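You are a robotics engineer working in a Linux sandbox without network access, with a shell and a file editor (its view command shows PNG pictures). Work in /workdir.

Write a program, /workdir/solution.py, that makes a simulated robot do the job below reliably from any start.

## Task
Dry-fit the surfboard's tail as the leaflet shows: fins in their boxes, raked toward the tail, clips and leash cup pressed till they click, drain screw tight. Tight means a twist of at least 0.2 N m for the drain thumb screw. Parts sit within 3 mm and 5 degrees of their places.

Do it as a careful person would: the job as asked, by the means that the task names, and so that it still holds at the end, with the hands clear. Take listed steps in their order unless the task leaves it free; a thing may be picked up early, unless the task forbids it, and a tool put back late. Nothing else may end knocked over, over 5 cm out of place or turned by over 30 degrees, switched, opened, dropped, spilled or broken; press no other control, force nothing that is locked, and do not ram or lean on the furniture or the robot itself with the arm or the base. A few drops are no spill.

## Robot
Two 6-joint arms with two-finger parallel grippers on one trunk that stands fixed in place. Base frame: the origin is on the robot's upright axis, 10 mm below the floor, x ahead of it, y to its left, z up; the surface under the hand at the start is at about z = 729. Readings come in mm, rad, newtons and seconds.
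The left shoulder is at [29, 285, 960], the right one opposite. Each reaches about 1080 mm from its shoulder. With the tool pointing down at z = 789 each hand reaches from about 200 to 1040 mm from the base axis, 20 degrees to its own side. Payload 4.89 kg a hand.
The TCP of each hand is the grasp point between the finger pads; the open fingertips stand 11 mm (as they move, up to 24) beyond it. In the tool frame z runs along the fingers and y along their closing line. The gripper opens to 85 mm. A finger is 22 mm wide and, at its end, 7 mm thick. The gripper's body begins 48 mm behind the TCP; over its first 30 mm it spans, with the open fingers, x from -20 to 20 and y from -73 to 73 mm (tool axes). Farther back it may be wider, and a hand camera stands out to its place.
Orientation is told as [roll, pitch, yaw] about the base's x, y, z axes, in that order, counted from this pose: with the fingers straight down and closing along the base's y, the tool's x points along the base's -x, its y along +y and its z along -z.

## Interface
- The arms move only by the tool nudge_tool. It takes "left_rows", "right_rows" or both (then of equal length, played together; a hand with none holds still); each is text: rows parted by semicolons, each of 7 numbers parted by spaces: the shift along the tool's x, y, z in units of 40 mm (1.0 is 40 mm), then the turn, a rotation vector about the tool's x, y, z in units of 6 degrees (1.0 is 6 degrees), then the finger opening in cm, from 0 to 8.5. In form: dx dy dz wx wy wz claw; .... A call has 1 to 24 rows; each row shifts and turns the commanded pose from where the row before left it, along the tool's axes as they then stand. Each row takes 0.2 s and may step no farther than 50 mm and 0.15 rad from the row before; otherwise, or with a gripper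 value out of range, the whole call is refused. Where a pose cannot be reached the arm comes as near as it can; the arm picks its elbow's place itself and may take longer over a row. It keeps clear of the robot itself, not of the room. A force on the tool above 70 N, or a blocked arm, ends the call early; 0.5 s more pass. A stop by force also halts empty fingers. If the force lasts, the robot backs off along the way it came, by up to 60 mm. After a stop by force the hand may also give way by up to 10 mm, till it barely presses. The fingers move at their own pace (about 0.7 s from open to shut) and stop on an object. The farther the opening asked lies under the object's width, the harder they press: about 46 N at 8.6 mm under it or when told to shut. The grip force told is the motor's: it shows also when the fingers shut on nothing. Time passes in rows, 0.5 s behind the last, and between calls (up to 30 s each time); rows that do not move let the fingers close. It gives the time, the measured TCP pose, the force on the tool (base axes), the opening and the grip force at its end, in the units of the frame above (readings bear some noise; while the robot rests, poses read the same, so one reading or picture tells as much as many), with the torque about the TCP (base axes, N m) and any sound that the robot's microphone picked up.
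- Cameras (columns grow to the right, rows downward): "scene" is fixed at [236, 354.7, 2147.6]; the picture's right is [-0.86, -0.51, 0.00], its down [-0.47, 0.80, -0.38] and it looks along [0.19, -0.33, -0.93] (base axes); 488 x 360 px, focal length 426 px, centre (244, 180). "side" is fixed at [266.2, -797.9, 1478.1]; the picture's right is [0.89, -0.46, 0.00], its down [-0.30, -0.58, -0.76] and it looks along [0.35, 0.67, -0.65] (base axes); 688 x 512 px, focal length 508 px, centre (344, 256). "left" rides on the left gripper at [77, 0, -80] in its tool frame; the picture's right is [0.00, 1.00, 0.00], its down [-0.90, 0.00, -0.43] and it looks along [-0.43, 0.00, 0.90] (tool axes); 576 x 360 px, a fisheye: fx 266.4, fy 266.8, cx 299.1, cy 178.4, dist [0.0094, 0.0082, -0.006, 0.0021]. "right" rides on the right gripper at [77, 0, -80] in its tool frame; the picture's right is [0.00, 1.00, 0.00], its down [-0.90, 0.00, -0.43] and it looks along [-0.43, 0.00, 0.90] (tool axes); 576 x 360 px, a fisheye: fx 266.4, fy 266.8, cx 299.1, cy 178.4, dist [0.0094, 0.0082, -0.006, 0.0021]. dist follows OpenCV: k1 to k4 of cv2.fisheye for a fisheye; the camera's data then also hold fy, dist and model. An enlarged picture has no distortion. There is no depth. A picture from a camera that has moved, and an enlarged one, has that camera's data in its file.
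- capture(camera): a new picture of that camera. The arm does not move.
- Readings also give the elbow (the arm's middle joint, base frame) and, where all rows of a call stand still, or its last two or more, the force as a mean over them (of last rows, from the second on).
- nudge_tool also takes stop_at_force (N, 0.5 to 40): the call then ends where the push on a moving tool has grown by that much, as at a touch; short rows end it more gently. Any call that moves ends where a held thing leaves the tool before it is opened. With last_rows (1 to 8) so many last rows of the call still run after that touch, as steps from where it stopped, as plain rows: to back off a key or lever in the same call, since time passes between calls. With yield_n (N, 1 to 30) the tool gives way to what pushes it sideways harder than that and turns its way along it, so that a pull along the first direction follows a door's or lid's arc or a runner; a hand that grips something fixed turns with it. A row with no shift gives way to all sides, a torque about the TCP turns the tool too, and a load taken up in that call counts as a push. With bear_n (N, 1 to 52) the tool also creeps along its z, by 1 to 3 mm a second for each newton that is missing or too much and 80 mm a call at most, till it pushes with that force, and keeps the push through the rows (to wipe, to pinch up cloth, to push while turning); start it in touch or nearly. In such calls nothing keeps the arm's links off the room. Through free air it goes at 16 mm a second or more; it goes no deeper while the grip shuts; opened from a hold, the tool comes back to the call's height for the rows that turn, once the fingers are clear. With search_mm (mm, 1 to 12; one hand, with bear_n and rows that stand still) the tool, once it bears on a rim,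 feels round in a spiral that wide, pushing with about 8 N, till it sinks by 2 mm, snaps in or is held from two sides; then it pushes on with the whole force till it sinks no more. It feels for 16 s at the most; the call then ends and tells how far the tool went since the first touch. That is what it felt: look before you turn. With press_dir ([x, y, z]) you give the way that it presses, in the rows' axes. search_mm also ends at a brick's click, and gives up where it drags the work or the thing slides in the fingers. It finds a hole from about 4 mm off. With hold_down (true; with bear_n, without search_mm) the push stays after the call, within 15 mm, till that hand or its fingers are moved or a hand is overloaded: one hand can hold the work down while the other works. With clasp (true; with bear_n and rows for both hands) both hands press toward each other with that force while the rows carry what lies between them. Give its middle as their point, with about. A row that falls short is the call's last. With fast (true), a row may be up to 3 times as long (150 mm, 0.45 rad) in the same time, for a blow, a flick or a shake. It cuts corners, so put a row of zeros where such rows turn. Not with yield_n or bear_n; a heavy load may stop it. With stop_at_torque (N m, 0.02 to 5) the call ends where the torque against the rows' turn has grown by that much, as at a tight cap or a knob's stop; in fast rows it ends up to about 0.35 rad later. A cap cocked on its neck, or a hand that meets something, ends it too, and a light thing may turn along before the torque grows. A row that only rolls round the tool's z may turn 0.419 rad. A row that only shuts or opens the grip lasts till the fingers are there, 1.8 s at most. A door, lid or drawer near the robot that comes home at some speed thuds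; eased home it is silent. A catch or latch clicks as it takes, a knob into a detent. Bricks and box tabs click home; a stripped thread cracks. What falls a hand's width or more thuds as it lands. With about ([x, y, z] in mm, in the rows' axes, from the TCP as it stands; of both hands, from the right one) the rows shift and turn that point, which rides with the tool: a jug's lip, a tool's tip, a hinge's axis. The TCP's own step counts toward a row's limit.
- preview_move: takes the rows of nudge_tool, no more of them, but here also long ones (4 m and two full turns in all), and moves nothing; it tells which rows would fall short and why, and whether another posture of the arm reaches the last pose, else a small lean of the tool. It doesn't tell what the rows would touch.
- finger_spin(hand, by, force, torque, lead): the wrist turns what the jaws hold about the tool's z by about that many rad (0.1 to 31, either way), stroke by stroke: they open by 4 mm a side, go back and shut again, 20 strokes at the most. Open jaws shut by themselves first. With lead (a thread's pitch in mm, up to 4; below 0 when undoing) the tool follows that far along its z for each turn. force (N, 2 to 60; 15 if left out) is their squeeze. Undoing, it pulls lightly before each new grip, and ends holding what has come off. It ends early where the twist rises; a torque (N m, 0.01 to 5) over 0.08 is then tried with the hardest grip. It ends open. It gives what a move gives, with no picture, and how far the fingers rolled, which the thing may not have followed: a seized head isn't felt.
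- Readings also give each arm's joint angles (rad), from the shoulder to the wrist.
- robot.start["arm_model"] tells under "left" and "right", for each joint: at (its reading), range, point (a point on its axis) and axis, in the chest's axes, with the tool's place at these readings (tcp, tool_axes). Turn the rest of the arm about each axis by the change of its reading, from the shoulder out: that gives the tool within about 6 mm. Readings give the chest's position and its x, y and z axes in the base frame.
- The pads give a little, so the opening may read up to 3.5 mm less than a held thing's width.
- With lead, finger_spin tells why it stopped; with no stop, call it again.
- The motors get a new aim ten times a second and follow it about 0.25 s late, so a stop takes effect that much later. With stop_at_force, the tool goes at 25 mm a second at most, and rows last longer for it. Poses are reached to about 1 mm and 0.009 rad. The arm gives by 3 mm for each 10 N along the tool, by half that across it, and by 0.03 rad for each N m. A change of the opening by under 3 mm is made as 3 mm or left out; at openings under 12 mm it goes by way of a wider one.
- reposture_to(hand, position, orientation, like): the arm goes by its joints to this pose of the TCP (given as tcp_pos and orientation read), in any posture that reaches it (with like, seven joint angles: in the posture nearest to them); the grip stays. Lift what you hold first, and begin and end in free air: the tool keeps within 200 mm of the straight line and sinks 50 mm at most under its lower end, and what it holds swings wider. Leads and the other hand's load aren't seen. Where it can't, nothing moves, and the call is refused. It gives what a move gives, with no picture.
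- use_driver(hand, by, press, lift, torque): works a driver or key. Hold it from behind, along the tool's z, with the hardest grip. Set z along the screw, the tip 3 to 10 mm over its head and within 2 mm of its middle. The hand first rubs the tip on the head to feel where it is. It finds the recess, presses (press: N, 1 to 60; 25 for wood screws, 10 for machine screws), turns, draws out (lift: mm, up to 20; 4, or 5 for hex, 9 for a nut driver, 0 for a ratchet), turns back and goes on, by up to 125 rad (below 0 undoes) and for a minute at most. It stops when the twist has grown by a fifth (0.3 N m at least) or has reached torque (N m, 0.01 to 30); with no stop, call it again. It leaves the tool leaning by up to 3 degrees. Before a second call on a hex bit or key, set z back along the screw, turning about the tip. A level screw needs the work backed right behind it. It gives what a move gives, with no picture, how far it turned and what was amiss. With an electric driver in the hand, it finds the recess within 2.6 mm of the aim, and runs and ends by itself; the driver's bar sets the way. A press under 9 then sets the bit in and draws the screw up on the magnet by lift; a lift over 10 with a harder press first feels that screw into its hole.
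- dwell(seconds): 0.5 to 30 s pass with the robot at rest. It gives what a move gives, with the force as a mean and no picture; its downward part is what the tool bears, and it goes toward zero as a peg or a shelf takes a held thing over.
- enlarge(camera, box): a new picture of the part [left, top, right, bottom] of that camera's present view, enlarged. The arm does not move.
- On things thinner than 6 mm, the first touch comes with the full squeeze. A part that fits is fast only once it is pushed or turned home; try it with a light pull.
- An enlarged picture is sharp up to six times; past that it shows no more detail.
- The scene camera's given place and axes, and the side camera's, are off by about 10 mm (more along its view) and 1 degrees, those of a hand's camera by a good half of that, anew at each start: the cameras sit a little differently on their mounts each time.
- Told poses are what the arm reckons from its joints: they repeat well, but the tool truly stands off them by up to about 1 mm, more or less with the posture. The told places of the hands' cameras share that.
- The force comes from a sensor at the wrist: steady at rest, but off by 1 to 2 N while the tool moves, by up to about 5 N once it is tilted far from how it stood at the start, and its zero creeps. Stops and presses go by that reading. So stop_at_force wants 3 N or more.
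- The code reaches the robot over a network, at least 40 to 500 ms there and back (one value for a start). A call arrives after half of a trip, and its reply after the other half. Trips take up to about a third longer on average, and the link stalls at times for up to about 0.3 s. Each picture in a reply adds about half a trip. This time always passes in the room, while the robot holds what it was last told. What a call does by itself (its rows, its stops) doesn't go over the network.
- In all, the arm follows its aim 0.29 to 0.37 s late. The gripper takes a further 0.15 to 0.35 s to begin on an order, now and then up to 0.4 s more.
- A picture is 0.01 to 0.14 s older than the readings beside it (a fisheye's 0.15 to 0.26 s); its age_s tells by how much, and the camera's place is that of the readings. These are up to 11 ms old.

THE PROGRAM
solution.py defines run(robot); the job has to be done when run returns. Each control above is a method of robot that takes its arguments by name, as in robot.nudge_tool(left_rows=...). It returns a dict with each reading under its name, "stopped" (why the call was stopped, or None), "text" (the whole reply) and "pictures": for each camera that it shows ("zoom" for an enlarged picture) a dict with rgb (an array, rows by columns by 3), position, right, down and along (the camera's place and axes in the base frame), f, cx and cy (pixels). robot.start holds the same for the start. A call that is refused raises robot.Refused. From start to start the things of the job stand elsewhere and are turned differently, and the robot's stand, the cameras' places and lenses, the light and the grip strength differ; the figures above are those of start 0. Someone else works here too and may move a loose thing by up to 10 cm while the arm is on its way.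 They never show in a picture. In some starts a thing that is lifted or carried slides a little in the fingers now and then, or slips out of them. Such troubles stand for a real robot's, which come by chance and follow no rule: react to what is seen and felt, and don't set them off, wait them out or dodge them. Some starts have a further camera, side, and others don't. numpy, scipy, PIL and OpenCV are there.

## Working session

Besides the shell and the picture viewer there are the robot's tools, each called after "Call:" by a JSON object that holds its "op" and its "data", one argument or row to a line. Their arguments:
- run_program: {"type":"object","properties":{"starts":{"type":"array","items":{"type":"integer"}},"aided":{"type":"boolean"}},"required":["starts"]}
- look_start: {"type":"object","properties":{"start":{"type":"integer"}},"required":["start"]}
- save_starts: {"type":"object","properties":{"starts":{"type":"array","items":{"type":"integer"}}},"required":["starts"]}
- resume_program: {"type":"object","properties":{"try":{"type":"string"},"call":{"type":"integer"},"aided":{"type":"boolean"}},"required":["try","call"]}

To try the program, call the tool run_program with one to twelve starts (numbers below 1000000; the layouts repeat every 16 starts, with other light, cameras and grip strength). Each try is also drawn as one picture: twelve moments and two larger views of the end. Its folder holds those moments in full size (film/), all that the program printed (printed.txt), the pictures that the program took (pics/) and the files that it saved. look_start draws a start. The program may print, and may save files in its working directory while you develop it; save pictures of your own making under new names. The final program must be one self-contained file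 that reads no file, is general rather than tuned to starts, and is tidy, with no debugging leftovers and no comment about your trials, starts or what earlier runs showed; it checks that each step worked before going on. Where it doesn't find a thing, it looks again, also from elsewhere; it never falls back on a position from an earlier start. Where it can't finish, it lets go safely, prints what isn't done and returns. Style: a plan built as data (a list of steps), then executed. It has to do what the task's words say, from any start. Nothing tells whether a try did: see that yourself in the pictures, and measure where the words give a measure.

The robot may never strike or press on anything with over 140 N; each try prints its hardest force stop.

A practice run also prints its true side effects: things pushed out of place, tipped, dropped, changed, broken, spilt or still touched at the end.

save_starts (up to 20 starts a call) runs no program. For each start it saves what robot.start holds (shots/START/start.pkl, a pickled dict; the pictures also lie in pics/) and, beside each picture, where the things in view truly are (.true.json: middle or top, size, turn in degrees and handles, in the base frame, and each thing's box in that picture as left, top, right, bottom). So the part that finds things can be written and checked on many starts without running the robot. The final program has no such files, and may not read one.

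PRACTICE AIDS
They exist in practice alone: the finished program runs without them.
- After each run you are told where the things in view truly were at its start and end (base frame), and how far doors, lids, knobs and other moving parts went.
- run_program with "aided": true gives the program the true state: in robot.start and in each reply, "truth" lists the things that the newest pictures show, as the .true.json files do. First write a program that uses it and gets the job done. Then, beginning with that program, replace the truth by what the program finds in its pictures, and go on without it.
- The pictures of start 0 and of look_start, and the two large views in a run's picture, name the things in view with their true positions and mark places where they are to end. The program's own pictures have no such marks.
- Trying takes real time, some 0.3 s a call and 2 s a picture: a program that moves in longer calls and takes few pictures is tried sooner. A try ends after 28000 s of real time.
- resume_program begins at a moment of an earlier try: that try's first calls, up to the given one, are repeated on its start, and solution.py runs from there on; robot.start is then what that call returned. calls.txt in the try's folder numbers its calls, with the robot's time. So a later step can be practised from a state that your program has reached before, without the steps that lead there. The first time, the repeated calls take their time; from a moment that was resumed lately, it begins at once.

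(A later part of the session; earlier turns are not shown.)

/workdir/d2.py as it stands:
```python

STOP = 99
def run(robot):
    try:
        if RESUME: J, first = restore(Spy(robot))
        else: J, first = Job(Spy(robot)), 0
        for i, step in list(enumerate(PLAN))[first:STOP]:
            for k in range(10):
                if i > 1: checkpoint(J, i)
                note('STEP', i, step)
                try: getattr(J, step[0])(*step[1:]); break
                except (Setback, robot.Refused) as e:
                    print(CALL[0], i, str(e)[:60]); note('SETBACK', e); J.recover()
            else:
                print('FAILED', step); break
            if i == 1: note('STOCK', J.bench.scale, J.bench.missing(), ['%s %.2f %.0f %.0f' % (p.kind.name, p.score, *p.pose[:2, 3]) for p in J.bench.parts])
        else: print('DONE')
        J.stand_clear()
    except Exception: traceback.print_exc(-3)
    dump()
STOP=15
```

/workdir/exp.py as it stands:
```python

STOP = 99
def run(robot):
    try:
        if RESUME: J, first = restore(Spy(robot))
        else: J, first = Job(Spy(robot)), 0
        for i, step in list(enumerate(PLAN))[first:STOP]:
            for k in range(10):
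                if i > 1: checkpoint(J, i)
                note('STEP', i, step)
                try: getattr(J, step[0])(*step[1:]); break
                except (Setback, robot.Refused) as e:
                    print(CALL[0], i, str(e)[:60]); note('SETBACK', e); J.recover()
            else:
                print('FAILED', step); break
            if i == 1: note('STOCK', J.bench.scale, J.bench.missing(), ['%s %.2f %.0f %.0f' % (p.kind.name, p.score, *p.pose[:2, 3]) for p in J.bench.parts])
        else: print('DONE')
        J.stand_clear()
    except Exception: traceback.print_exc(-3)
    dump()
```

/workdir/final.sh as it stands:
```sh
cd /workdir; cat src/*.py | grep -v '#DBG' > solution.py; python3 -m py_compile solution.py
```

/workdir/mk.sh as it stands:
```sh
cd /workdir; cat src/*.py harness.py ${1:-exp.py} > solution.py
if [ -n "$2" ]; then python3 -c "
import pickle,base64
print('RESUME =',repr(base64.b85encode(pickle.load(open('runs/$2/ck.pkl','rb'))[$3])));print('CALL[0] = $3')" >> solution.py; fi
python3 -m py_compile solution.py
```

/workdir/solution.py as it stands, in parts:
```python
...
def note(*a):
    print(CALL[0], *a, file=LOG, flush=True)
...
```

Call:
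{"op": "resume_program", "data": {
  "try": "060_start137",
  "call": 464
}}

```text
start 137: the program ran to its end; ended at 1817 s after 267 calls; force stops 0; side effects: none; picture: runs/061_start137/film.png
truly, at the start (base frame, mm): long fin box middle [723.0, -133.0, 725.0], turned -87.0 degrees; keel fin middle [834.0, -375.0, 811.0], turned 83.0 degrees; short fin box middle [600.0, -156.0, 725.0], turned -94.0 degrees; small side fin middle [620.0, -348.0, 781.0], turned 83.0 degrees; short fin box middle [851.0, -106.0, 725.0], turned -104.0 degrees; small side fin middle [673.0, -355.0, 781.0], turned 83.0 degrees; medium fin box middle [784.0, -108.0, 725.0], turned -90.0 degrees; large side fin middle [727.0, -363.0, 791.0], turned 83.0 degrees; medium fin box middle [658.0, -88.0, 725.0], turned -98.0 degrees; large side fin middle [780.0, -370.0, 791.0], turned 83.0 degrees; drain collar middle [531.0, 16.0, 725.0], turned -125.0 degrees; lock clip middle [495.0, -418.0, 735.0], turned -96.0 degrees; lock clip middle [501.0, -367.0, 735.0], turned -96.0 degrees; lock clip middle [507.0, -316.0, 735.0], turned -96.0 degrees; lock clip middle [512.0, -264.0, 735.0], turned -96.0 degrees; lock clip middle [518.0, -213.0, 735.0], turned -96.0 degrees
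truly, at the end (base frame, mm): long fin box middle [694.0, 216.0, 787.0], turned -93.0 degrees; keel fin middle [693.0, 188.0, 870.0], turned 87.0 degrees; short fin box middle [581.0, 206.0, 787.0], turned -93.0 degrees; small side fin middle [806.0, 166.0, 840.0], turned 87.0 degrees; short fin box middle [808.0, 195.0, 787.0], turned 87.0 degrees; small side fin middle [579.0, 177.0, 840.0], turned 87.0 degrees; medium fin box middle [872.0, 353.0, 787.0], turned -93.0 degrees; large side fin middle [529.0, 339.0, 850.0], turned 87.0 degrees; medium fin box middle [531.0, 369.0, 787.0], turned -93.0 degrees; large side fin middle [871.0, 323.0, 850.0], turned 88.0 degrees; drain collar middle [703.0, 402.0, 787.0], turned 145.0 degrees; lock clip middle [495.0, -418.0, 735.0], turned -96.0 degrees; lock clip middle [501.0, -367.0, 735.0], turned -96.0 degrees; lock clip middle [507.0, -316.0, 735.0], turned -96.0 degrees; lock clip middle [512.0, -264.0, 735.0], turned -96.0 degrees; lock clip middle [518.0, -213.0, 735.0], turned -96.0 degrees
492 13 the fingers did not close on the small fin
DONE
```

View /workdir/runs/061_start137/film.png

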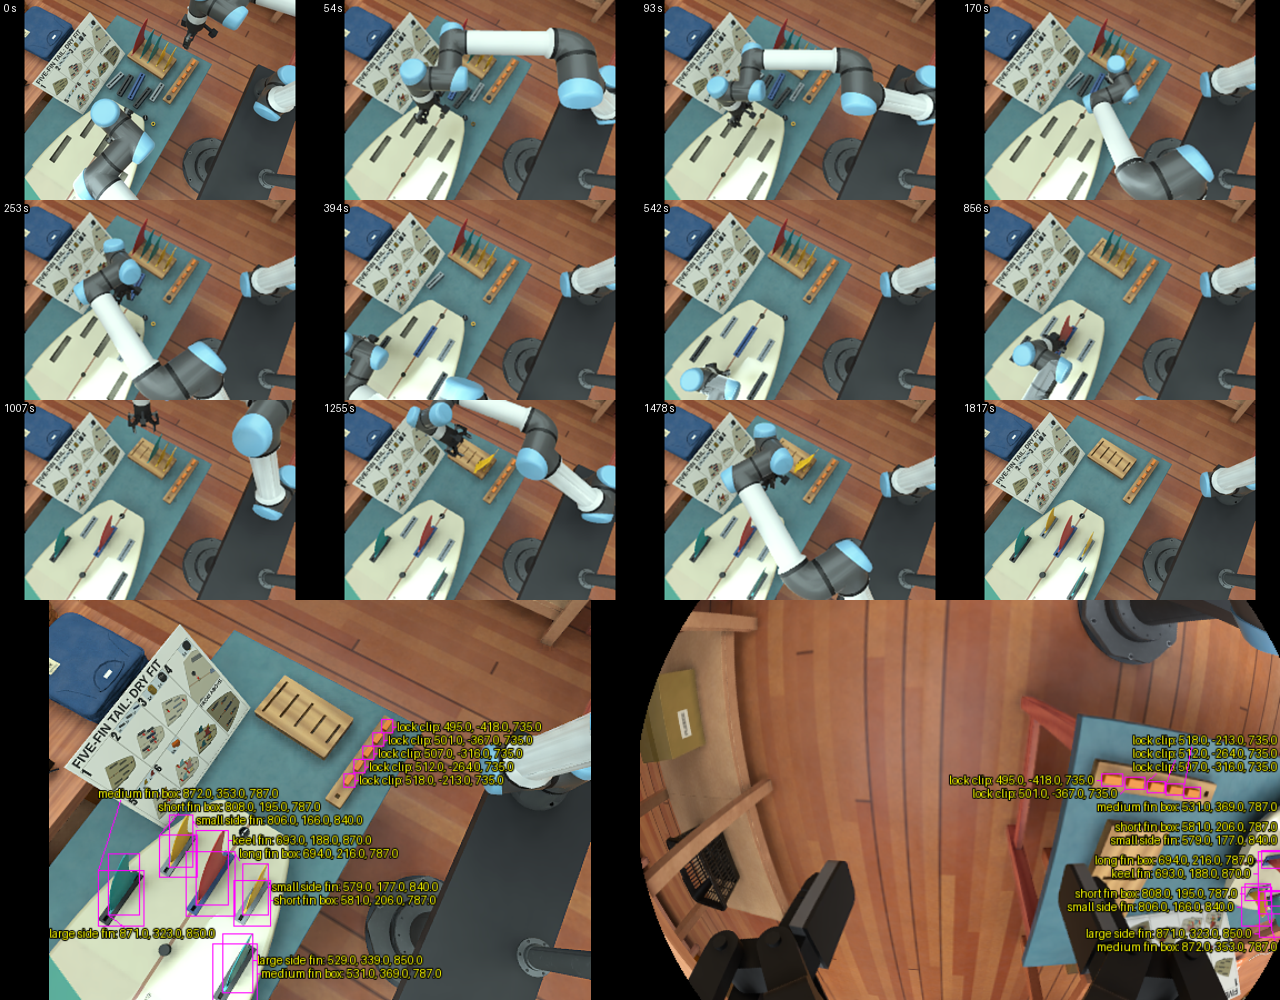

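```bash
cd /workdir && (cat exp.py; echo "STOP=16") > d2.py; sh mk.sh d2.py 060_start134 581; ls -la solution.py; grep -n "^PLAN" -A22 src/g_job.py | cut -c1-140
```

```text
-rw-r--r-- 1 agent agent 310277 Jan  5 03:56 solution.py
724:PLAN = [
725-    ("calibrate",),
726-    ("take_stock",),
727-    ("fit", "short box", "rear left", "press"),
728-    ("fit", "medium box", "front left", "press"),
729-    ("fit", "long box", "middle", "press"),
730-    ("fit", "medium box", "front right", "press"),
731-    ("fit", "short box", "rear right", "press"),
732-    ("fit", "collar", "drain", "press"),
733-    ("fit", "cup", "leash", "click"),
734-    ("fit", "screw", "drain", "tighten"),
735-    ("fit", "keel", "middle", "inspect"),
736-    ("fit", "large fin", "front right", "inspect"),
737-    ("fit", "large fin", "front left", "inspect"),
738-    ("fit", "small fin", "rear right", "inspect"),
739-    ("fit", "small fin", "rear left", "inspect"),
740-    *[("fit", "clip", place, "click") for place in POCKETS],
741-]
742-
743-
744-def run(robot):
745-    job = Job(robot)
746-    left = list(itertools.dropwhile(lambda step: job.attempt(*step), PLAN))
```

Call:
{"op": "resume_program", "data": {
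  "try": "060_start134",
  "call": 581
}}

```text
start 134: the program ran to its end; ended at 1565 s after 28 calls; force stops 0; side effects: none; picture: runs/062_start134/film.png
truly, at the start (base frame, mm): long fin box middle [730.0, -178.0, 732.0], turned -102.0 degrees; keel fin middle [778.0, -459.0, 814.0], turned 71.0 degrees; short fin box middle [587.0, -209.0, 732.0], turned -103.0 degrees; small side fin middle [583.0, -391.0, 785.0], turned 71.0 degrees; short fin box middle [860.0, -192.0, 732.0], turned -106.0 degrees; small side fin middle [632.0, -408.0, 785.0], turned 71.0 degrees; medium fin box middle [783.0, -157.0, 732.0], turned -103.0 degrees; large side fin middle [680.0, -427.0, 795.0], turned 71.0 degrees; medium fin box middle [684.0, -151.0, 732.0], turned -104.0 degrees; large side fin middle [729.0, -444.0, 795.0], turned 71.0 degrees; drain collar middle [528.0, 0.0, 732.0], turned -101.0 degrees; lock clip middle [469.0, -456.0, 741.0], turned -103.0 degrees; lock clip middle [481.0, -408.0, 741.0], turned -103.0 degrees; lock clip middle [492.0, -359.0, 741.0], turned -103.0 degrees; lock clip middle [504.0, -311.0, 741.0], turned -103.0 degrees; lock clip middle [515.0, -263.0, 741.0], turned -103.0 degrees
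truly, at the end (base frame, mm): long fin box middle [749.0, 123.0, 791.0], turned -102.0 degrees; keel fin middle [744.0, 96.0, 870.0], turned 78.0 degrees; short fin box middle [640.0, 130.0, 791.0], turned 78.0 degrees; small side fin middle [634.0, 103.0, 842.0], turned 78.0 degrees; short fin box middle [854.0, 86.0, 791.0], turned -102.0 degrees; small side fin middle [848.0, 59.0, 842.0], turned 78.0 degrees; medium fin box middle [937.0, 226.0, 791.0], turned -102.0 degrees; large side fin middle [611.0, 263.0, 852.0], turned 78.0 degrees; medium fin box middle [618.0, 291.0, 791.0], turned -102.0 degrees; large side fin middle [931.0, 197.0, 852.0], turned 79.0 degrees; drain collar middle [786.0, 297.0, 791.0], turned -92.0 degrees; lock clip middle [469.0, -456.0, 741.0], turned -103.0 degrees; lock clip middle [481.0, -408.0, 741.0], turned -103.0 degrees; lock clip middle [492.0, -359.0, 741.0], turned -103.0 degrees; lock clip middle [504.0, -311.0, 741.0], turned -103.0 degrees; lock clip middle [629.0, 345.0, 805.0], turned -102.0 degrees
DONE
```

```bash
cd /workdir && sh final.sh && awk 'length>120' solution.py | wc -l && wc -l solution.py && cp solution.py bak/final_0400.py && cp -r src bak/src_0400 && sed -n 1,380p src/g_job.py
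```

```text
0
2112 solution.py


# ----------------------------------------------------------------- the job

BOARD_VIEWS = (     # for calibrating a hand's camera: x and y on the board, camera distance, yaw and slant
    (0, 0, 330, 0.0, (0, 0)), (0, 0, 280, -1.57, (0, 0.4)), (0, 0, 260, 1.2, (0.2, 0.2)),
    (0, 0, 260, 0.0, (0.6, 0)), (0, 0, 220, -1.3, (0.5, 0)), (0, 0, 260, -1.57, (0, -0.5)),
    (110, 130, 200, 0.0, (0, 0)), (110, -130, 200, 0.0, (0, 0)), (-90, 0, 200, 0.0, (0, 0)),
)
MEETING_PLACES = [(x, y, height) for height in (50, 110, 170, 230)      # where both hands reach well
                  for x, y in ((700, -150), (700, -50), (640, -150), (640, 0))]
SEAT_VIEWS = ((0, 0, 60), (0, 48, 24), (0, -48, 24), (30, 0, 40), (-30, 0, 40),
              (0, 0, 80), (0, 30, 50), (0, -30, 50), (25, 0, 90))
SEAT_TRIES = ((0, 0), (0, 0), (-0.7, 0), (0, 0.6), (0, -0.6), (0.7, 0), (-1.3, 0), (1.3, 0))


class Job:
    """The left arm fits every part; the right arm brings it those that lie out of its reach."""

    def __init__(self, robot):
        self.robot = robot
        self.arms = [Arm(robot, hand) for hand in HANDS]
        self.fitter, self.helper = self.arms
        self.bench = None
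        self.misses = []        # tool poses at which a part could not be taken
        self.loosened = None    # a box or collar that no longer looks as if it were home

    def other(self, arm):
        return self.helper if arm is self.fitter else self.fitter

    # ---- getting about

    def free(self, arm, T, opening, cloud, load=None, room=0.0, aslant=False):
        """Whether the arm can stand at T and rise from there, clear of the cloud; aslant, it backs out first."""
        way = [T @ shift(z=-back) for back in range(0, 1 + 60 * aslant, 20)]
        return (min(arm.slack(T), arm.slack(shift(z=15) @ way[-1])) > 4
                and all(self.bench.room(arm, stop, opening, cloud, load) > room
                        for stop in way + [shift(z=z) @ way[-1] for z in (25, 50, 80)]))

    def park(self, arm):
        place = tool((400, 680 * SIDE[arm.hand], 1120))
        if gap(arm.aim, place)[0] > 50:
            self.travel(arm, place, alone=False)

    def leg(self, arm, ends, cloud):
        """The lowest way from over one pose to over another that leaves room, and how much room it lacks."""
        load, opening = arm.part and (arm.part.kind, arm.grasp), max(arm.width, arm.opening)
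        heights, least = [T[2, 3] for T in ends], np.inf
        for height in np.arange(min(heights), max(heights) + 260, 20):
            over = [arm.drawn_in(shift(z=max(0, height - T[2, 3])) @ T) for T in ends]
            poses = [arm.drawn_in(T) for T in over[:1] + between(*over, 38)]
            lack = max(0, *(15 - self.bench.room(arm, T, opening, cloud, load) for T in poses))
            lack += 100 * (min(map(arm.slack, poses)) < 0)
            if lack < least:
                way, least = [poses[0], *poses, poses[-1]], lack
            if not lack:
                break
        return way, least

    def travel(self, arm, target, alone=True):
        """Go to target; alone, the other arm first gets out of the way.

        A part is carried low and away from the table's edges.
        """
        other, bench = self.other(arm), self.bench
        if alone:
            self.park(other)
        if bench is None:
            return arm.move(target, rest=4)
        cloud, routes = np.vstack([bench.cloud(arm.part), other.cloud(other.pose, other.width)]), []
        for lane in [[], *(bench.lanes(arm.aim, target) if arm.part else ())]:
            stops = [arm.aim, *lane, target]
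            ways, lacks = zip(*(self.leg(arm, ends, cloud) for ends in zip(stops, stops[1:])))
            way = sum(ways, [])
            routes.append((max(lacks), bench.exposure(way), way))
        note('ROUTES', ' '.join('%.0f/%.0f/%.0f' % (r[0], r[1] / 1000, max(T[2, 3] for T in r[2]) - TIP - bench.board[2, 3]) for r in routes)) if len(routes) > 1 else 0  #DBG
        arm.move(*min(routes, key=lambda route: route[:2])[2], target, rest=1)

    # ---- looking

    def calibrate(self):
        """Find the board, the kit's scale and where the hands' cameras truly sit."""
        board, _ = sight_board(self.fitter.first_shot, upright((700, 250, 800), 0), 1.0)
        first = board = upright(board[:3, 3], yaw_of(board))
        scale = start = 1.0
        for arm, spread in ((self.fitter, (30, 30, 30, 0.003, 0.003, 0.05, 0.05)),
                            (self.helper, (0.7, 0.7, 0.7, 0.002, 0.002, 0.002, 0.0005))):
            sights = []
            for x, y, *view in BOARD_VIEWS:
                self.travel(arm, arm.viewpoint(apply(board, (x, y, 0)), *view))
                shot = arm.shoot()
                seen, share = sight_board(shot, board, scale)
                if share > WELL_SEEN:
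                    sights.append((shot, seen))
                    arm.mount, board, scale = solve_mount(sights, first, start, spread)
            if len(sights) < 2:
                raise Setback("the board was not found")
            self.bench = self.bench or Bench(board, scale)
            first, start = board, scale

    def look_down(self, point, distance, slant=(0.0, 0.0)):
        """Point the nearer hand's camera at the point; returns that arm."""
        arm = min(self.arms, key=lambda arm: np.linalg.norm(arm.base - point))
        arm.opening, cloud = 85, self.bench.cloud()
        views = (arm.viewpoint(point, distance + more, 0.0, slant - toward * self.bench.board[:2, 1])
                 for toward in (0, 0.3, 0.6, 1.0, 1.5) for more in range(0, 300, 30))
        view = next((T for T in views if self.free(arm, T, 85, cloud, room=30)), None)
        if view is None:
            raise Setback("there is no room to look")
        self.travel(arm, view)
        return arm

    def survey(self, focus):
        """Look over the table, from focus outward, till every part has been seen well."""
        bench, visited = self.bench, []
        points = lookouts = bench.lookouts(focus)
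        while points and (bench.missing() or not visited):
            visited.append(points[0])
            bench.take_stock(self.look_down(points[0], 370).shoot(screen=bench.screen()), points[0])
            doubts = [np.r_[part.middle[:2], bench.table] for part in bench.loose() if 0 < part.score <= WELL_SEEN]
            points = [point for point in doubts + lookouts if np.linalg.norm(visited - point, axis=1).min() > 40]
        bench.note_rail()

    def take_stock(self):
        self.survey(apply(self.bench.board, (-350, 100, 0)))
        unseen = [name for name in STOCK if not any(part.score for part in self.bench.loose(name))]
        if unseen:
            raise Setback(f"no {unseen[0]} was found")
        self.bench.note_table()

    def examine(self, guesses, first, place):
        """Look from two more sides at what the first shot seems to show; returns its pose and score."""
        bench, best, shots = self.bench, guesses[0], [first]
        across = unit(max(best.pose[:2, 2], best.pose[:2, 1] / 2, key=np.linalg.norm))
        for slant in (0.55, -0.55):
            arm = self.look_down(best.middle, 200 + best.kind.high[0], slant * across)
            shots.append(arm.shoot(padded(best.points, 25), bench.cloud()))
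        return best.kind.triangulate(shots, [guess.pose for guess in guesses[:8]], bench.likenesses(best, place),
                                     lambda T: bench.is_new(Part(best.kind, T)))

    def seek(self, part, place):
        """Find a part that has fallen on its way to place and may lie any way up."""
        bench, tried = self.bench, []
        for point, slant in bench.search_views(part.middle):
            first = self.look_down(point, 370 + 60 * slant.any(), slant).shoot(screen=bench.screen())
            guesses = bench.guesses(first, point, part.kind)
            fresh = (guess for guess in guesses if guess.score > max(
                (old.score + 0.1 for old in tried if old.distance([guess.middle]) < 15), default=0.25))
            for best in itertools.islice(fresh, 3):
                tried.append(best)
                alike = [guess for guess in guesses if best.distance([guess.middle]) < 15]
                T, score = self.examine(alike, first, place)
                note('SEEK', best.kind.name, '%.2f' % score, T is not None and six(T), '%.2f' % best.score)  #DBG
                if score > 0.5 + (part.kind.blade is None) * min(0.15, 0.07 + part.distance([best.middle]) / 1000):
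                    bench.note_found(part, T, place)
                    bench.take_stock(first, point)
                    return
        part.searches += 1

    def look_for(self, kind, place=None):
        """Look for the parts of that kind that have gone missing, where there are any."""
        bench = self.bench
        for lost in [part for part in bench.loose(kind.name) if not part.score and not part.fallen][:1]:
            self.survey(lost.middle)
            for part in bench.loose(kind.name) if place else ():
                # What seems to be right where it was missed lies there some other way up.
                if part.score <= WELL_SEEN or gap(part.pose, lost.pose)[0] < 6:
                    part.write_off()
        for part in bench.loose(kind.name) if place else ():
            # One that is not found may lie against another of its kind, and show once that one is taken.
            if not part.score and part.searches < (1 if any(twin.score for twin in bench.loose(kind.name)) else 3):
                self.seek(part, place)

    def vantage(self, arm, part, over):
        """The pose over a part or, where the board would hide the part from there, one beside it."""
        screen, cloud = self.bench.screen(), self.bench.cloud()
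        beside = (shift(*aside * (direction + UP / 2)) @ over for aside in (50, 100) for direction in COMPASS)
        views = itertools.chain([over], (T for T in beside if self.free(arm, T, arm.opening, cloud, room=10)))
        return next((T for T in views if arm.would_show(T, part.points, screen) > 0.4), over)

    def look_at(self, arm, part, least=0.55):
        """Measure a resting part from where the arm is; at least that share of its edges has to agree."""
        shot = part.kind.filtered(arm.shoot(padded(part.points, 10), self.bench.screen()))
        T, share = best_fit(part.kind.measure([shot], nudge @ part.pose, nudge @ shift(*part.middle), LEVEL, reaches)
                            for reaches in ((6, 3, 1.5, 0.8), (1.5, 1, 0.8)) for nudge in NUDGES)
        note('LOOK %.2f' % share, six(inv(part.pose) @ T))  #DBG
        if share < least:
            part.score = 0
            raise Setback(f"the {part.kind.name} is not where it was")
        part.pose = T

    def side_shot(self, arm, part, axis, alone=True):
        """A picture of the part, taken as nearly along the level axis as there is room; or None."""
        other, points = self.other(arm), part.points[::3]
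        screen = np.vstack([self.bench.cloud(part), other.cloud(other.pose, other.width)])
        axis = unit(axis * (1, 1, 0)) * np.sign(axis @ (points[0] - arm.base))
        ways = [apply(pose(turn=-turn * SIDE[arm.hand] * UP), axis) for turn in (0, 0.4, -0.4, 0.7)]
        views = [arm.viewpoint(part.middle, distance, np.arctan2(way[1], way[0]), slant * way[:2])
                 for distance in (230, 280, 340) for slant in (1.5, 1.0, 0.7, -0.7) for way in ways]
        views = [T for T in views if self.free(arm, T, 85, np.vstack([screen, points]), room=25)]
        if not views:
            return None
        arm.opening = 85
        self.travel(arm, max(views, key=lambda T: min(0.9, round(arm.would_show(T, points, screen), 1))), alone)
        return arm.shoot(padded(points, 15 + part.kind.high[0] * (other.doubts > 0)), self.bench.cloud(part),
                         hand_at(other.pose, other.width))

    def gauge(self):
        """The helper looks from the side at how the part sits in the fitter's fingers."""
        arm, part, cloud = self.fitter, self.fitter.part, self.bench.cloud(self.fitter.part)
        shows = [tool((x, y, self.bench.table + height + 60), -np.pi / 2) for x, y, height in MEETING_PLACES]
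        if not any(distance < 60 and angle < 0.7 for distance, angle in (gap(arm.pose, T) for T in shows)):
            roomy = (T for T in shows if self.free(arm, T, 40, cloud, (part.kind, arm.grasp), 30))
            self.travel(arm, next(roomy, shows[-1]))
        part.pose = arm.held
        shot = self.side_shot(self.helper, part, arm.pose[:3, 1], alone=False)
        seen, score = part.kind.slid(shot, part.pose, arm.pads) if shot else (None, 0.0)
        note('GAUGE %.2f' % score, seen is not None and six(inv(arm.pads) @ seen @ inv(part.pose) @ arm.pads))  #DBG
        if score < 0.4:
            raise Setback(f"the {part.kind.name} is not seen in the fingers")
        arm.grasp = arm.grasp @ inv(planar(inv(arm.pose) @ seen @ arm.grasp))
        if part.kind.name in RAIL_FEET:
            self.look_in_hand(play=4)

    def look_in_hand(self, sunk=-1.0, play=1):
        """Measure the held part with the fitter's own camera; returns whether that can be relied on.

        play tells by how many millimetres its place along the fingers is unsure.
        """
        arm, kind = self.fitter, self.fitter.part.kind
        shot = arm.shoot(apply(arm.held, arm.held_edges[:, :3] + 6 * arm.held_edges[:, 6:9]))
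        if kind.blade is None:
            spread, searches = (1.5, 1, play, 0.01, 0.04, 0.015), np.geomspace(1.5 * np.arange(1, play + 1), 0.4, 4).T
        else:
            spread, searches = (1, 1, 0.5, 0.003, 0.003, 0.003), [(4, 2.5, 1.2, 0.6)]
        T, share = best_fit(kind.measure([kind.filtered(shot)], arm.held, arm.pads, spread, reaches, sunk)
                            for reaches in searches)
        if kind.name in HOSTS and share < 0.85:
            other, score = kind.slid(shot, arm.held, arm.pads)
            T, share = (other, score) if score > share + 0.1 else (T, share)
        note('HAND %.2f' % share, six(inv(arm.pads) @ T @ inv(arm.held) @ arm.pads))  #DBG
        # Of the other parts this camera sees too little to tell one slide from another.
        if share < 0.45 or kind.name not in HOSTS and not arm.doubts and gap(T, arm.held)[0] > 2.5 * play:
            return False
        arm.grasp = inv(T) @ arm.pose
        return True

    # ---- taking and passing on

    def close_on(self, arm, part, target, flat=False):
        """Bring the open fingers around a part and grip it; for a flat one they go down to what it lies on."""
        start, opening = arm.aim, arm.opening
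        if arm.feel(target @ shift(z=15 * flat), force=4 if flat else 6) and not flat:
            arm.move(start, step=10)
            raise Setback(f"the fingers met something on their way to the {part.kind.name}")
        width = np.ptp(between_pads(part.kind, inv(part.pose) @ target))
        if flat:
            arm.move(arm.pose @ shift(z=tip_at(opening) - tip_at(width) - 0.5))
        grasp = inv(part.pose) @ arm.aim
        arm.grip(0)
        if arm.width < 1 or abs(arm.width - width) > 8:
            arm.grip(opening)
            arm.move(start, step=10)
            raise Setback(f"the fingers did not close on the {part.kind.name}")
        arm.part, arm.grasp, arm.doubts = part, grasp, 0

    def let_go(self, arm):
        part, part.pose = arm.part, arm.held
        arm.grip(arm.width + (8 if part.kind.blade is None else 16))
        arm.part, arm.doubts = None, 0
        return part

    def pick(self, part, arm, grasp, opening, aslant):
        arm.opening, out = opening, -(part.pose @ grasp)[:3, 2] if aslant else UP
        self.misses.append(part.pose @ grasp)
        over = arm.drawn_in(shift(*60 * out) @ part.pose @ grasp)
        if part.kind.blade is None:
            self.travel(arm, self.vantage(arm, part, over))
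            self.look_at(arm, part)
        if part.kind.blade is not None or gap(arm.aim, over)[0] > 5:
            self.travel(arm, over)
        target = part.pose @ grasp
        back = shift(*20 * unit(out - (out @ target[:3, 1]) * target[:3, 1]))
        arm.move(arm.drawn_in(back @ target), step=20)
        try:
            self.close_on(arm, part, target, flat=part.kind.blade is not None and abs(grasp[1, 1]) < 0.5)
        except Setback:
            part.score = 0
            raise
        self.misses.pop()
        arm.move(arm.drawn_in(shift(*15 * out) @ arm.aim), step=5)
        part.pose = arm.held
        if aslant or self.bench.overhangs(part.points):
            self.draw_out(arm)

    def draw_out(self, arm):
        """Bring the held part out from under what hangs over it, by the shortest level shift that is free."""
        bench, part = self.bench, arm.part
        cloud = bench.cloud(part)
        for length, direction in itertools.product(range(10, 160, 10), COMPASS):
            shifts = np.arange(10, length + 1, 10)[:, None] * direction
            poses = [shift(*way) @ arm.aim for way in shifts]
            if (not bench.overhangs(part.points + shifts[-1]) and all(part.distance(cloud - way) > 0 for way in shifts)
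                    and all(bench.room(arm, T, arm.width, cloud) > 0 for T in poses)
                    and self.free(arm, poses[-1], arm.width, cloud)):
                note('OUT', shifts[-1].round())  #DBG
                arm.move(poses[-1], step=10)
                return

    def draw_fin(self, fin):
        """The helper draws a fin from the rack."""
        arm, bench = self.helper, self.bench
        self.look_for(bench.kit["rack"])
        rack, = bench.at_hand("rack")
        arm.opening = 85
        self.travel(arm, arm.viewpoint(apply(rack.pose, (40, 0, 0)), 370, -1.0))
        self.look_at(arm, rack, 0.55 if all(twin.score for twin in bench.loose(fin.kind.name)) else 0.2)
        bench.fill_rack()
        bench.note_leans(arm.shoot(padded(np.vstack([part.points for part in bench.racked.values()]), 25)))
        cloud = bench.cloud(fin)
        # At the arm's full stretch, the closing fingers tip the fin toward it by its play in the slot.
        leanings = [(arm.leant(fin.pose, grasp, 0.3), grasp) for grasp in tip_holds(fin.kind)]
        ways = [(min(85, opening + 2 * gap(T @ grasp, fin.pose @ grasp)[0]), T, grasp)
                for T, grasp in leanings for opening in (48, 34, 24)
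                if tilt_of(T) < max(0.13, tilt_of(fin.pose) + 0.01)]
        way = next((way for way in ways if self.free(arm, way[1] @ way[2], way[0], cloud)), None)
        if way is None:
            raise Setback(f"the {fin.kind.name} cannot be reached")
        arm.opening, leaning, grasp = way
        self.travel(arm, arm.drawn_in(leaning @ shift(z=70) @ grasp))
        fin.pose = leaning
        try:
            self.close_on(arm, fin, leaning @ grasp)
        except Setback:
            if fin.fallen:          # missed twice: it is no longer in its slot
                bench.unrack(fin)
                fin.write_off()
            fin.fallen = True
            raise
        bench.unrack(fin)
        arm.move(leaning @ shift(z=20) @ grasp, step=5)

    def meeting(self, kind, giver, hold, grasps, cloud, room=3.0):
        """Where and with which grasp a part that the giver holds so can be taken over; or None.

        The fitter takes it with one of the grasps.  The helper only takes a fin, by its tip, to give it back.
        """
        if giver is self.fitter:
            grasps = tip_holds(kind) if kind.name in TABS else ()
        taker, opening = self.other(giver), opening_for(kind, hold)
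        hand = np.vstack([hand_points(opening), hand_points(opening - 8)])
        for grasp in grasps:
            left, right = (T[:3, 2] for T in ((grasp, hold) if taker is self.fitter else (hold, grasp)))
            if (abs(left @ right) > 0.7
                    or min(distances(apply(inv(grasp) @ hold, hand), hand_blocks(30)) - HAND_MARGINS) < room):
                continue
            for yaw, share, place in itertools.product((0, -0.3, 0.3, -0.6, 0.6), (0.8, 0.6, 0.45), MEETING_PLACES):
                level = pose(turn=swing(share * left + (1 - share) * right, -UP))
                x, y, _ = apply(level, right - left)
                T = upright(place + self.bench.table * UP, np.arctan2(x, y) + yaw) @ level
                offer, take = T @ hold, T @ grasp
                if (min(giver.slack(offer), taker.slack(take)) > 60 and max(offer[2, 2], take[2, 2]) < -0.38
                        and self.free(giver, offer, opening, cloud, (kind, hold), 20)
                        and self.free(taker, take, 30, np.vstack([cloud, giver.cloud(offer, opening)]), room=room)):
                    return T, grasp
        return None

    def hand_over(self, giver, meeting, grasp):
        taker, part = self.other(giver), giver.part
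        self.travel(giver, meeting @ giver.grasp)
        part.pose, taker.opening = giver.held, 30
        self.travel(taker, part.pose @ grasp @ shift(z=-75), alone=False)
        self.close_on(taker, part, part.pose @ grasp)
        self.let_go(giver)
        giver.move(giver.aim @ shift(z=-70), step=20)

    def first_free(self, part, ways, cloud, room=0.0, aslant=False):
        """The first of the ways (arm, grasp) to take a part for which there is room, with its opening; or None."""
        limits = ((cloud, room), (self.bench.furniture["board"], 0))
        for arm, grasp in ways:
```

```bash
cd /workdir && sed -n 380,760p src/g_job.py
```

```text
        for arm, grasp in ways:
            T = part.pose @ grasp
            gaps = (gap(T, miss) for miss in self.misses)
            if arm.slack(T) > 0 and not any(far < 8 and angle < 0.1 for far, angle in gaps):
                for opening in opening_for(part.kind, grasp) - np.array([0, 4]):
                    if all(self.free(arm, T, opening, points, None, least, aslant) for points, least in limits):
                        return arm, grasp, opening
        return None

    def set_down(self, arm, grasps=()):
        """Stand the held part on a free place, as nearly upright as the hold allows.

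        It is turned so that one of the grasps can be had next, or else a hold that rights it further.
        """
        part, kind, cloud = arm.part, arm.part.kind, self.bench.cloud(arm.part)
        rank, over = stance(kind, arm.grasp)
        resting = Part(kind, over @ inv(arm.grasp))
        onward = (list(itertools.islice(self.direct_ways(resting, grasps, cloud), len(grasps)))
                  or list(itertools.product(self.arms, righting_holds(resting, rank)[:6])))
        target = None
        for T in self.bench.resting_places(part, arm.grasp, over):
            if self.free(arm, shift(z=2) @ T, arm.width + 8, cloud):
                leads_on = all(self.first_free(Part(kind, shift(x, -x) @ T @ inv(arm.grasp)), onward, cloud)
                               for x in (5, -5))
                if leads_on or target is None:
                    target = T
                if leads_on:
                    break
        unsure = 0.8 * max(kind.high - kind.low) * (arm.doubts > 0 or target is None)
        if target is None:      # for want of room, it is eased down where it is
            target = shift(z=self.bench.table + TIP - arm.aim[2, 3]) @ arm.aim
        else:
            note('DOWN', rank, leads_on, six(target))  #DBG
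            self.travel(arm, shift(z=25 + unsure) @ target)
        arm.feel(shift(z=-5) @ target, force=4)
        self.let_go(arm)
        if part.fallen or unsure:
            part.write_off()
        arm.move(arm.drawn_in(arm.aim @ shift(z=-35)), step=10)

    def drag(self, part):
        """Draw a part that is hemmed in into the open, with the shut fingertips on its top, if there is a way."""
        points, cloud, ways = part.points, self.bench.cloud(part), self.bench.ways_out(part)
        holds = list(itertools.product(self.arms, lifting_holds(part)[:10]))
        freeing = (way for way in ways[:60]
                   if self.first_free(Part(part.kind, shift(*way - 10 * unit(way)) @ part.pose), holds, cloud))
        way = next(itertools.chain(freeing, (way for way in ways[:1] if np.linalg.norm(way) > 15)), None)
        centre = points.mean(0)[:2]
        top = np.r_[centre, points[np.linalg.norm(points[:, :2] - centre, axis=1) < 9, 2].max()]
        touches = sorted((tool(top, yaw, pitch) @ shift(11 * np.sign(pitch), 0, -TIP)
                          for yaw in np.arange(-6, 6) * np.pi / 6 for pitch in (0, 0.4, -0.4, 0.8, -0.8)),
                         key=awkwardness)
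        for T, arm in itertools.product(touches, self.arms) if way is not None else ():
            if all(self.free(arm, shift(*share * way + 2 * UP) @ T, 0, cloud) for share in (0, 0.5, 1)):
                break
        else:
            return False
        arm.opening, arm.clicked = 0, False
        self.travel(arm, arm.drawn_in(shift(z=20) @ T))
        part.write_off()
        if arm.feel(shift(z=-6) @ T, force=4):
            arm.bear(7)
            arm.play(between(arm.aim, shift(*way) @ arm.aim, 4))
        arm.rise(30)
        return True

    def direct_ways(self, part, grasps, cloud):
        """Ways (arm, grasp) to take a part that give the fitter one of the grasps, at once or by hand-overs."""
        kind = part.kind
        overhead = 12 * (kind.name in RAIL_FEET)        # a hidden shank is best judged from over its head
        for grasp in sorted(grasps, key=lambda T: awkwardness(part.pose @ T) + overhead * abs(T[2, 0] - 0.34)):
            if clears_floor(part, grasp):
                yield self.fitter, grasp
        for arm, hold in itertools.product(self.arms[::-1], lifting_holds(part) if kind.name in PASSABLE else ()):
            if clears_floor(part, hold) and self.meeting(kind, arm, hold, grasps, cloud):
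                yield arm, hold

    def take_up(self, kind, grasps):
        parts = sorted(self.bench.at_hand(kind.name), key=lambda part: np.linalg.norm(part.middle - self.fitter.base))
        if parts[-1] in self.bench.racked.values():
            return self.draw_fin(parts[-1])
        for room, aslant in ((0, False), (0, True), (-3, False), (-6, False)):      # at a pinch it brushes past things
            for direct, part in itertools.product((True, False), parts):
                cloud = self.bench.cloud(part)
                ways = (self.direct_ways(part, grasps, cloud) if direct else
                        ((arm, hold) for hold in lifting_holds(part) for arm in self.arms))
                way = self.first_free(part, ways, cloud, room, aslant)
                if way:
                    return self.pick(part, *way, aslant)
            if not (room or aslant) and self.drag(parts[0]):
                return None
        raise Setback(f"the {kind.name} cannot be taken where it lies")

    def ready(self, place):
        """Whether the fitter holds its part so that it can be fitted at place."""
        arm, kind = self.fitter, self.fitter.part.kind

        def suits(reach, angle):
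            gaps = np.array([gap(arm.grasp, grasp) for grasp in fitting_holds(kind)])
            return abs(arm.grasp[2, 1]) < 0.1 and (gaps < (reach, angle)).all(1).any()

        if arm.doubts > 1 or not suits(14, 0.22):
            return False
        if arm.doubts or kind.name in TABS or kind.name in RAIL_FEET and arm.part.fallen:
            self.gauge()
        return (suits(18, 0.4) and reach_in(kind, arm.grasp) >= (6 if kind.blade is None else kind.depth)
                and self.seating(kind, place, arm.grasp) is not None)

    def fetch(self, kind, place):
        """Get a part of that kind into the fitter's hand, held so that it can be fitted at place."""
        grasps = [grasp for grasp in fitting_holds(kind) if self.seating(kind, place, grasp) is not None]
        for _ in range(12):
            arm = next((arm for arm in self.arms if arm.part), None)
            if arm is None:
                self.look_for(kind, place)
                if self.bench.fitted([kind.name], place):       # it has dropped into its seat
                    return
                self.take_up(kind, grasps)
            elif arm is self.fitter and self.ready(place):
                return
            else:
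                passing = (kind, arm, arm.grasp, grasps, self.bench.cloud(arm.part))
                way = (kind.name in PASSABLE and arm.doubts < 2
                       and (self.meeting(*passing) or self.meeting(*passing, room=0)))
                self.hand_over(arm, *way) if way else self.set_down(arm, grasps)
        raise Setback(f"no good hold on the {kind.name} was found")

    # ---- fitting

    def seating(self, kind, place, grasp):
        """How a part that is held so is best turned in its seat's frame to be fitted, or None."""
        arm, mouth = self.fitter, self.bench.seat(kind, place)[0]
        cloud, down = self.bench.cloud(*self.bench.loose(kind.name)), shift(z=-reach_in(kind, grasp))
        turns = (0,) if kind.blade is not None else turns_of(kind)
        entries = [arm.leant(down @ mouth @ pose(turn=turn * UP), grasp, 0.14) for turn in turns]
        return next((inv(down @ mouth) @ T for T in sorted(entries, key=lambda T: awkwardness(T @ grasp))
                     if self.free(arm, T @ grasp, opening_for(kind, grasp), cloud)), None)

    def sight_seat(self, place):
        """Measure the held part and its seat with the same camera from the same pose; returns the seat's mouth."""
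        arm, bench, part = self.fitter, self.bench, self.fitter.part
        kind, cloud = part.kind, bench.cloud(part)
        turn = self.seating(kind, place, arm.grasp)
        if turn is None:
            raise Setback(f"the {kind.name} cannot be fitted as it is held")
        mouth, edges = bench.seat(kind, place)
        points = apply(mouth, edges[:, :3])
        views = [arm.drawn_in(mouth @ shift(*aside) @ turn @ arm.grasp) for aside in SEAT_VIEWS]
        views = [T for T in views if self.free(arm, T, arm.width, cloud, (kind, arm.grasp), 3)] or views[:1]

        def merit(T):
            held = T @ inv(arm.grasp)
            return (min(0.8, arm.would_show(T, points, cloud, [(held, kind.low - 1, kind.high + 1)]))
                    + round(arm.would_show(T, apply(held, arm.held_edges[:, :3]), cloud), 1) / 3)

        self.travel(arm, max(views, key=merit))
        turn = self.seating(kind, place, arm.grasp) if self.look_in_hand() else None
        if turn is None:
            raise Setback(f"the {kind.name} has shifted in the fingers")
        shot = arm.shoot(apply(mouth, edges[:, :3] + 4 * edges[:, 6:9]), cloud,
                         [(arm.held, kind.low - 1, kind.high + 1)])
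        glinting = edges * np.r_[np.ones(9), 0]     # a seat's walls may also look brighter than its rim
        mouth, share = best_fit(refine([(shot, rim)], mouth @ nudge, (2, 2, 0.3, 0.002, 0.002, 0.005), (2, 1, 0.6))
                                for nudge in NUDGES for rim in (edges, glinting))
        note('SEAT %.2f' % share, six(inv(bench.seat(kind, place)[0]) @ mouth), 'lean %.2f' % tilt_of(turn))  #DBG
        if share < 0.55:
            if arm.doubts and kind.name in ("screw", *TABS):
                self.loosened = bench.fitted(HOSTS, place)
            raise Setback(f"the seat for the {kind.name} is not clear")
        return mouth, turn

    def hover(self, frame, points):
        """Hold the part 3 mm over the frame, so that these points of it are right over their places."""
        arm = self.fitter
        above = shift(z=3) @ frame @ arm.grasp
        arm.move(arm.drawn_in(shift(z=15) @ above), step=20)
        arm.settle(above, apply(inv(arm.grasp), points), 0.3)

    def toe_in(self, frame):
        """Dip the toe of a fin's tab into its slot, slide it to the slot's end and bring the heel down."""
        arm, (toe, _, depth) = self.fitter, self.fitter.part.kind.body.high
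        tipped = pose((toe, 0, 5), (0, 4.5 / toe, 0)) @ shift(-toe, 0, -5)
        self.hover(frame @ shift(-3, 0, 2) @ tipped, [(toe, 0, 0)])
        if not arm.feel(shift(*-9.5 * frame[:3, 2]) @ arm.aim, force=4, step=1):
            arm.feel(shift(*6 * frame[:3, 0]) @ arm.aim, force=4, step=0.5)
            note('TOE', six(inv(frame @ tipped) @ arm.held))  #DBG
            if not arm.feel(arm.aim @ inv(tipped @ arm.grasp) @ arm.grasp):
                arm.feel(shift(z=2 - depth) @ arm.aim, force=10)

    def insert(self, place):
        """Put the held part into its seat as far as the fingers allow, and let go."""
        arm, part = self.fitter, self.fitter.part
        kind = part.kind
        foot = corners([(kind.solids[0].low, kind.solids[0].high * (1, 1, 0))])
        arm.clicked = False
        for offset in SEAT_TRIES:
            mouth, turn = self.sight_seat(place)
            frame, depth = mouth @ shift(*offset) @ turn, reach_in(kind, arm.grasp)
            if kind.blade is None:
                self.hover(frame, foot)
                arm.feel(shift(z=-3 - depth - 3 * (depth == kind.depth)) @ arm.aim, force=10)
            else:
                self.toe_in(frame)
            if kind.name.endswith("box"):       # caught at one end, it would have swung in the fingers
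                self.look_in_hand(depth)
            elif kind.blade is None and arm.held[2, 3] > mouth[2, 3] - 4.5:
                arm.grope()
            sunk = -apply(inv(mouth) @ arm.held, foot)[:, 2].max()
            note('SUNK %.1f of %.1f' % (sunk, depth))  #DBG
            # A fin that is held leaning wedges in its slot part way, and drops home when it is let go.
            if sunk > (4 if kind.blade is None or tilt_of(turn) > 0.04 else depth - 3.5):
                break
            arm.move(shift(z=mouth[2, 3] + 10 - arm.held[2, 3]) @ arm.aim, step=4)
            if not self.ready(place):
                raise Setback(f"the {kind.name} has swung in the fingers")
        else:
            raise Setback(f"the {kind.name} does not go into its seat")
        if kind.blade is not None:      # freed all at once, it could rock over against the side of its slot
            arm.grip(12)
        self.let_go(arm)
        part.pose, part.place = mouth @ shift(z=-kind.depth), place
        arm.rise(25 if kind.blade is None else 75)

    def hold_on(self, part, grasps, opening):
        """The handiest of the tool poses on a fitted part at which the fitter has room."""
        cloud = self.bench.cloud(part)
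        top = shift(z=part.kind.high[2])
        poses = sorted((self.fitter.leant(part.pose @ top, inv(top) @ grasp, 0.2) @ inv(top) @ grasp
                        for grasp in grasps), key=awkwardness)
        target = next((T for T in poses if self.free(self.fitter, T, opening, cloud)), None)
        if target is None:
            raise Setback(f"there is no room to work on the {part.kind.name}")
        self.fitter.opening = opening
        self.travel(self.fitter, self.fitter.drawn_in(shift(z=25) @ target))
        self.fitter.grip(opening)
        return target

    def proud(self, part):
        """How far the fitter's fingertips stand above where the top of the fitted part belongs."""
        note('PROUD %.1f' % (lowest(inv(part.pose) @ self.fitter.pose, self.fitter.width) - part.kind.high[2]))  #DBG
        return lowest(inv(part.pose) @ self.fitter.pose, self.fitter.width) - part.kind.high[2]

    def touch(self, part):
        """Set the fingertips on a part, to feel that it stands in its seat."""
        arm, kind = self.fitter, part.kind
        top = self.hold_on(part, pressing_holds(kind), 2 * kind.high[1] - 10 if kind.name in HOSTS else 0)
        if not arm.feel(shift(z=-5) @ top, force=4) or self.proud(part) > kind.depth - 1:
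            part.write_off()
            raise Setback(f"the {kind.name} does not stand in its seat")

    def press(self, part, force=14):
        """Press a part home with the fingertips and check its height."""
        self.touch(part)
        self.fitter.bear(force)
        proud = self.proud(part)
        self.fitter.rise(30)
        if not -3 < proud < 1.5:
            raise Setback(f"the top of the {part.kind.name} is {proud:.1f} mm off its height")
        part.pose = shift(z=proud) @ part.pose

    def click(self, part):
        self.press(part, 62)
        if not self.fitter.clicked:
            raise Setback(f"the {part.kind.name} did not click")

    def tighten(self, part):
        arm, kind = self.fitter, part.kind
        target = self.hold_on(part, [hold_at(0, kind.high[2] - 6, 0, turn) for turn in turns_of(kind)], 40)
        arm.feel(target)
        for _ in range(4):
            stopped = arm.call("finger_spin", hand=arm.hand, by=20, force=25, torque=0.3, lead=1.5)["stopped"]
            if stopped:
                break
        arm.aim, arm.opening = arm.pose, 40
        arm.rise(30)
        self.touch(part)
        proud = self.proud(part)
        arm.rise(30)
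        if "torque" not in str(stopped) or proud > 2:
            raise Setback(f"the screw is not tight and home: {stopped}, {proud:.1f} mm proud")

    def inspect(self, fin):
        """Check from the side that a fin stands right down in its box."""
        for arm in self.arms:
            shot = self.side_shot(arm, fin, fin.pose[:3, 1])
            seen, share = fin.kind.measure([shot] if shot else [], fin.pose, fin.pose, (2, 0.3, 3, 0.01, 0.05, 0.003),
                                           (10, 5, 2.5, 1.2, 0.8), fin.kind.depth)
            if share > 0.45:
                distance, angle = gap(seen, fin.pose)
                if seen[2, 3] - fin.pose[2, 3] < 3 and distance < 4.5 and angle < 0.06:
                    return
                fin.pose, fin.place, fin.fallen = seen, None, True
                raise Setback(f"the {fin.kind.name} does not stand right")
        fin.write_off()
        raise Setback(f"the {fin.kind.name} is not seen in its box")

    def fit(self, name, place, finish):
        if self.loosened and name not in HOSTS:
            self.empty_hands()
            self.fit(self.loosened.kind.name, place, "press")
            self.loosened = None
        if not self.bench.fitted([name], place):
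            self.fetch(self.bench.kit[name], place)
        if self.fitter.part:
            self.insert(place)
        getattr(self, finish)(self.bench.fitted([name], place))

    # ---- setbacks

    def recover(self):
        """Get clear of what was met, and write off what has left the fingers."""
        for arm in self.arms:
            arm.aim = arm.pose
            for _ in range(4):
                if arm.pushed:
                    arm.play(between(arm.aim, arm.drawn_in(shift(z=15) @ arm.aim), 5))
            if arm.part:
                arm.grip(0)
                arm.doubts += 1
                if arm.width < 1:
                    self.let_go(arm).write_off()

    def empty_hands(self):
        for arm in self.arms:
            if arm.part:
                self.set_down(arm)

    def stand_clear(self):
        self.empty_hands()
        for arm in self.arms:
            self.park(arm)

    def attempt(self, action, *details):
        """Do a step of the plan, anew after each setback; returns whether it got done."""
        for _ in range(14):
            try:
                getattr(self, action)(*details)
                return True
            except (Setback, self.robot.Refused) as trouble:
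                print(f"setback: {trouble}")
                self.recover()
        return False


PLAN = [
    ("calibrate",),
    ("take_stock",),
    ("fit", "short box", "rear left", "press"),
    ("fit", "medium box", "front left", "press"),
    ("fit", "long box", "middle", "press"),
    ("fit", "medium box", "front right", "press"),
    ("fit", "short box", "rear right", "press"),
    ("fit", "collar", "drain", "press"),
    ("fit", "cup", "leash", "click"),
    ("fit", "screw", "drain", "tighten"),
    ("fit", "keel", "middle", "inspect"),
    ("fit", "large fin", "front right", "inspect"),
    ("fit", "large fin", "front left", "inspect"),
    ("fit", "small fin", "rear right", "inspect"),
    ("fit", "small fin", "rear left", "inspect"),
    *[("fit", "clip", place, "click") for place in POCKETS],
]


def run(robot):
    job = Job(robot)
    left = list(itertools.dropwhile(lambda step: job.attempt(*step), PLAN))
    if not job.attempt("stand_clear"):
        left.append(("stand_clear",))
    for step in left:
        print("not done:", ", ".join(step))
    if not left:
        print("the tail is fitted")
```

```bash
cd /workdir && cmp solution.py bak/final_0400.py && echo same && ls runs | tail -4 && grep -c "DBG\|note(" solution.py; diff -rq src bak/src_0400
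```

```text
same
060_start137
060_start139
061_start137
062_start134
0
```

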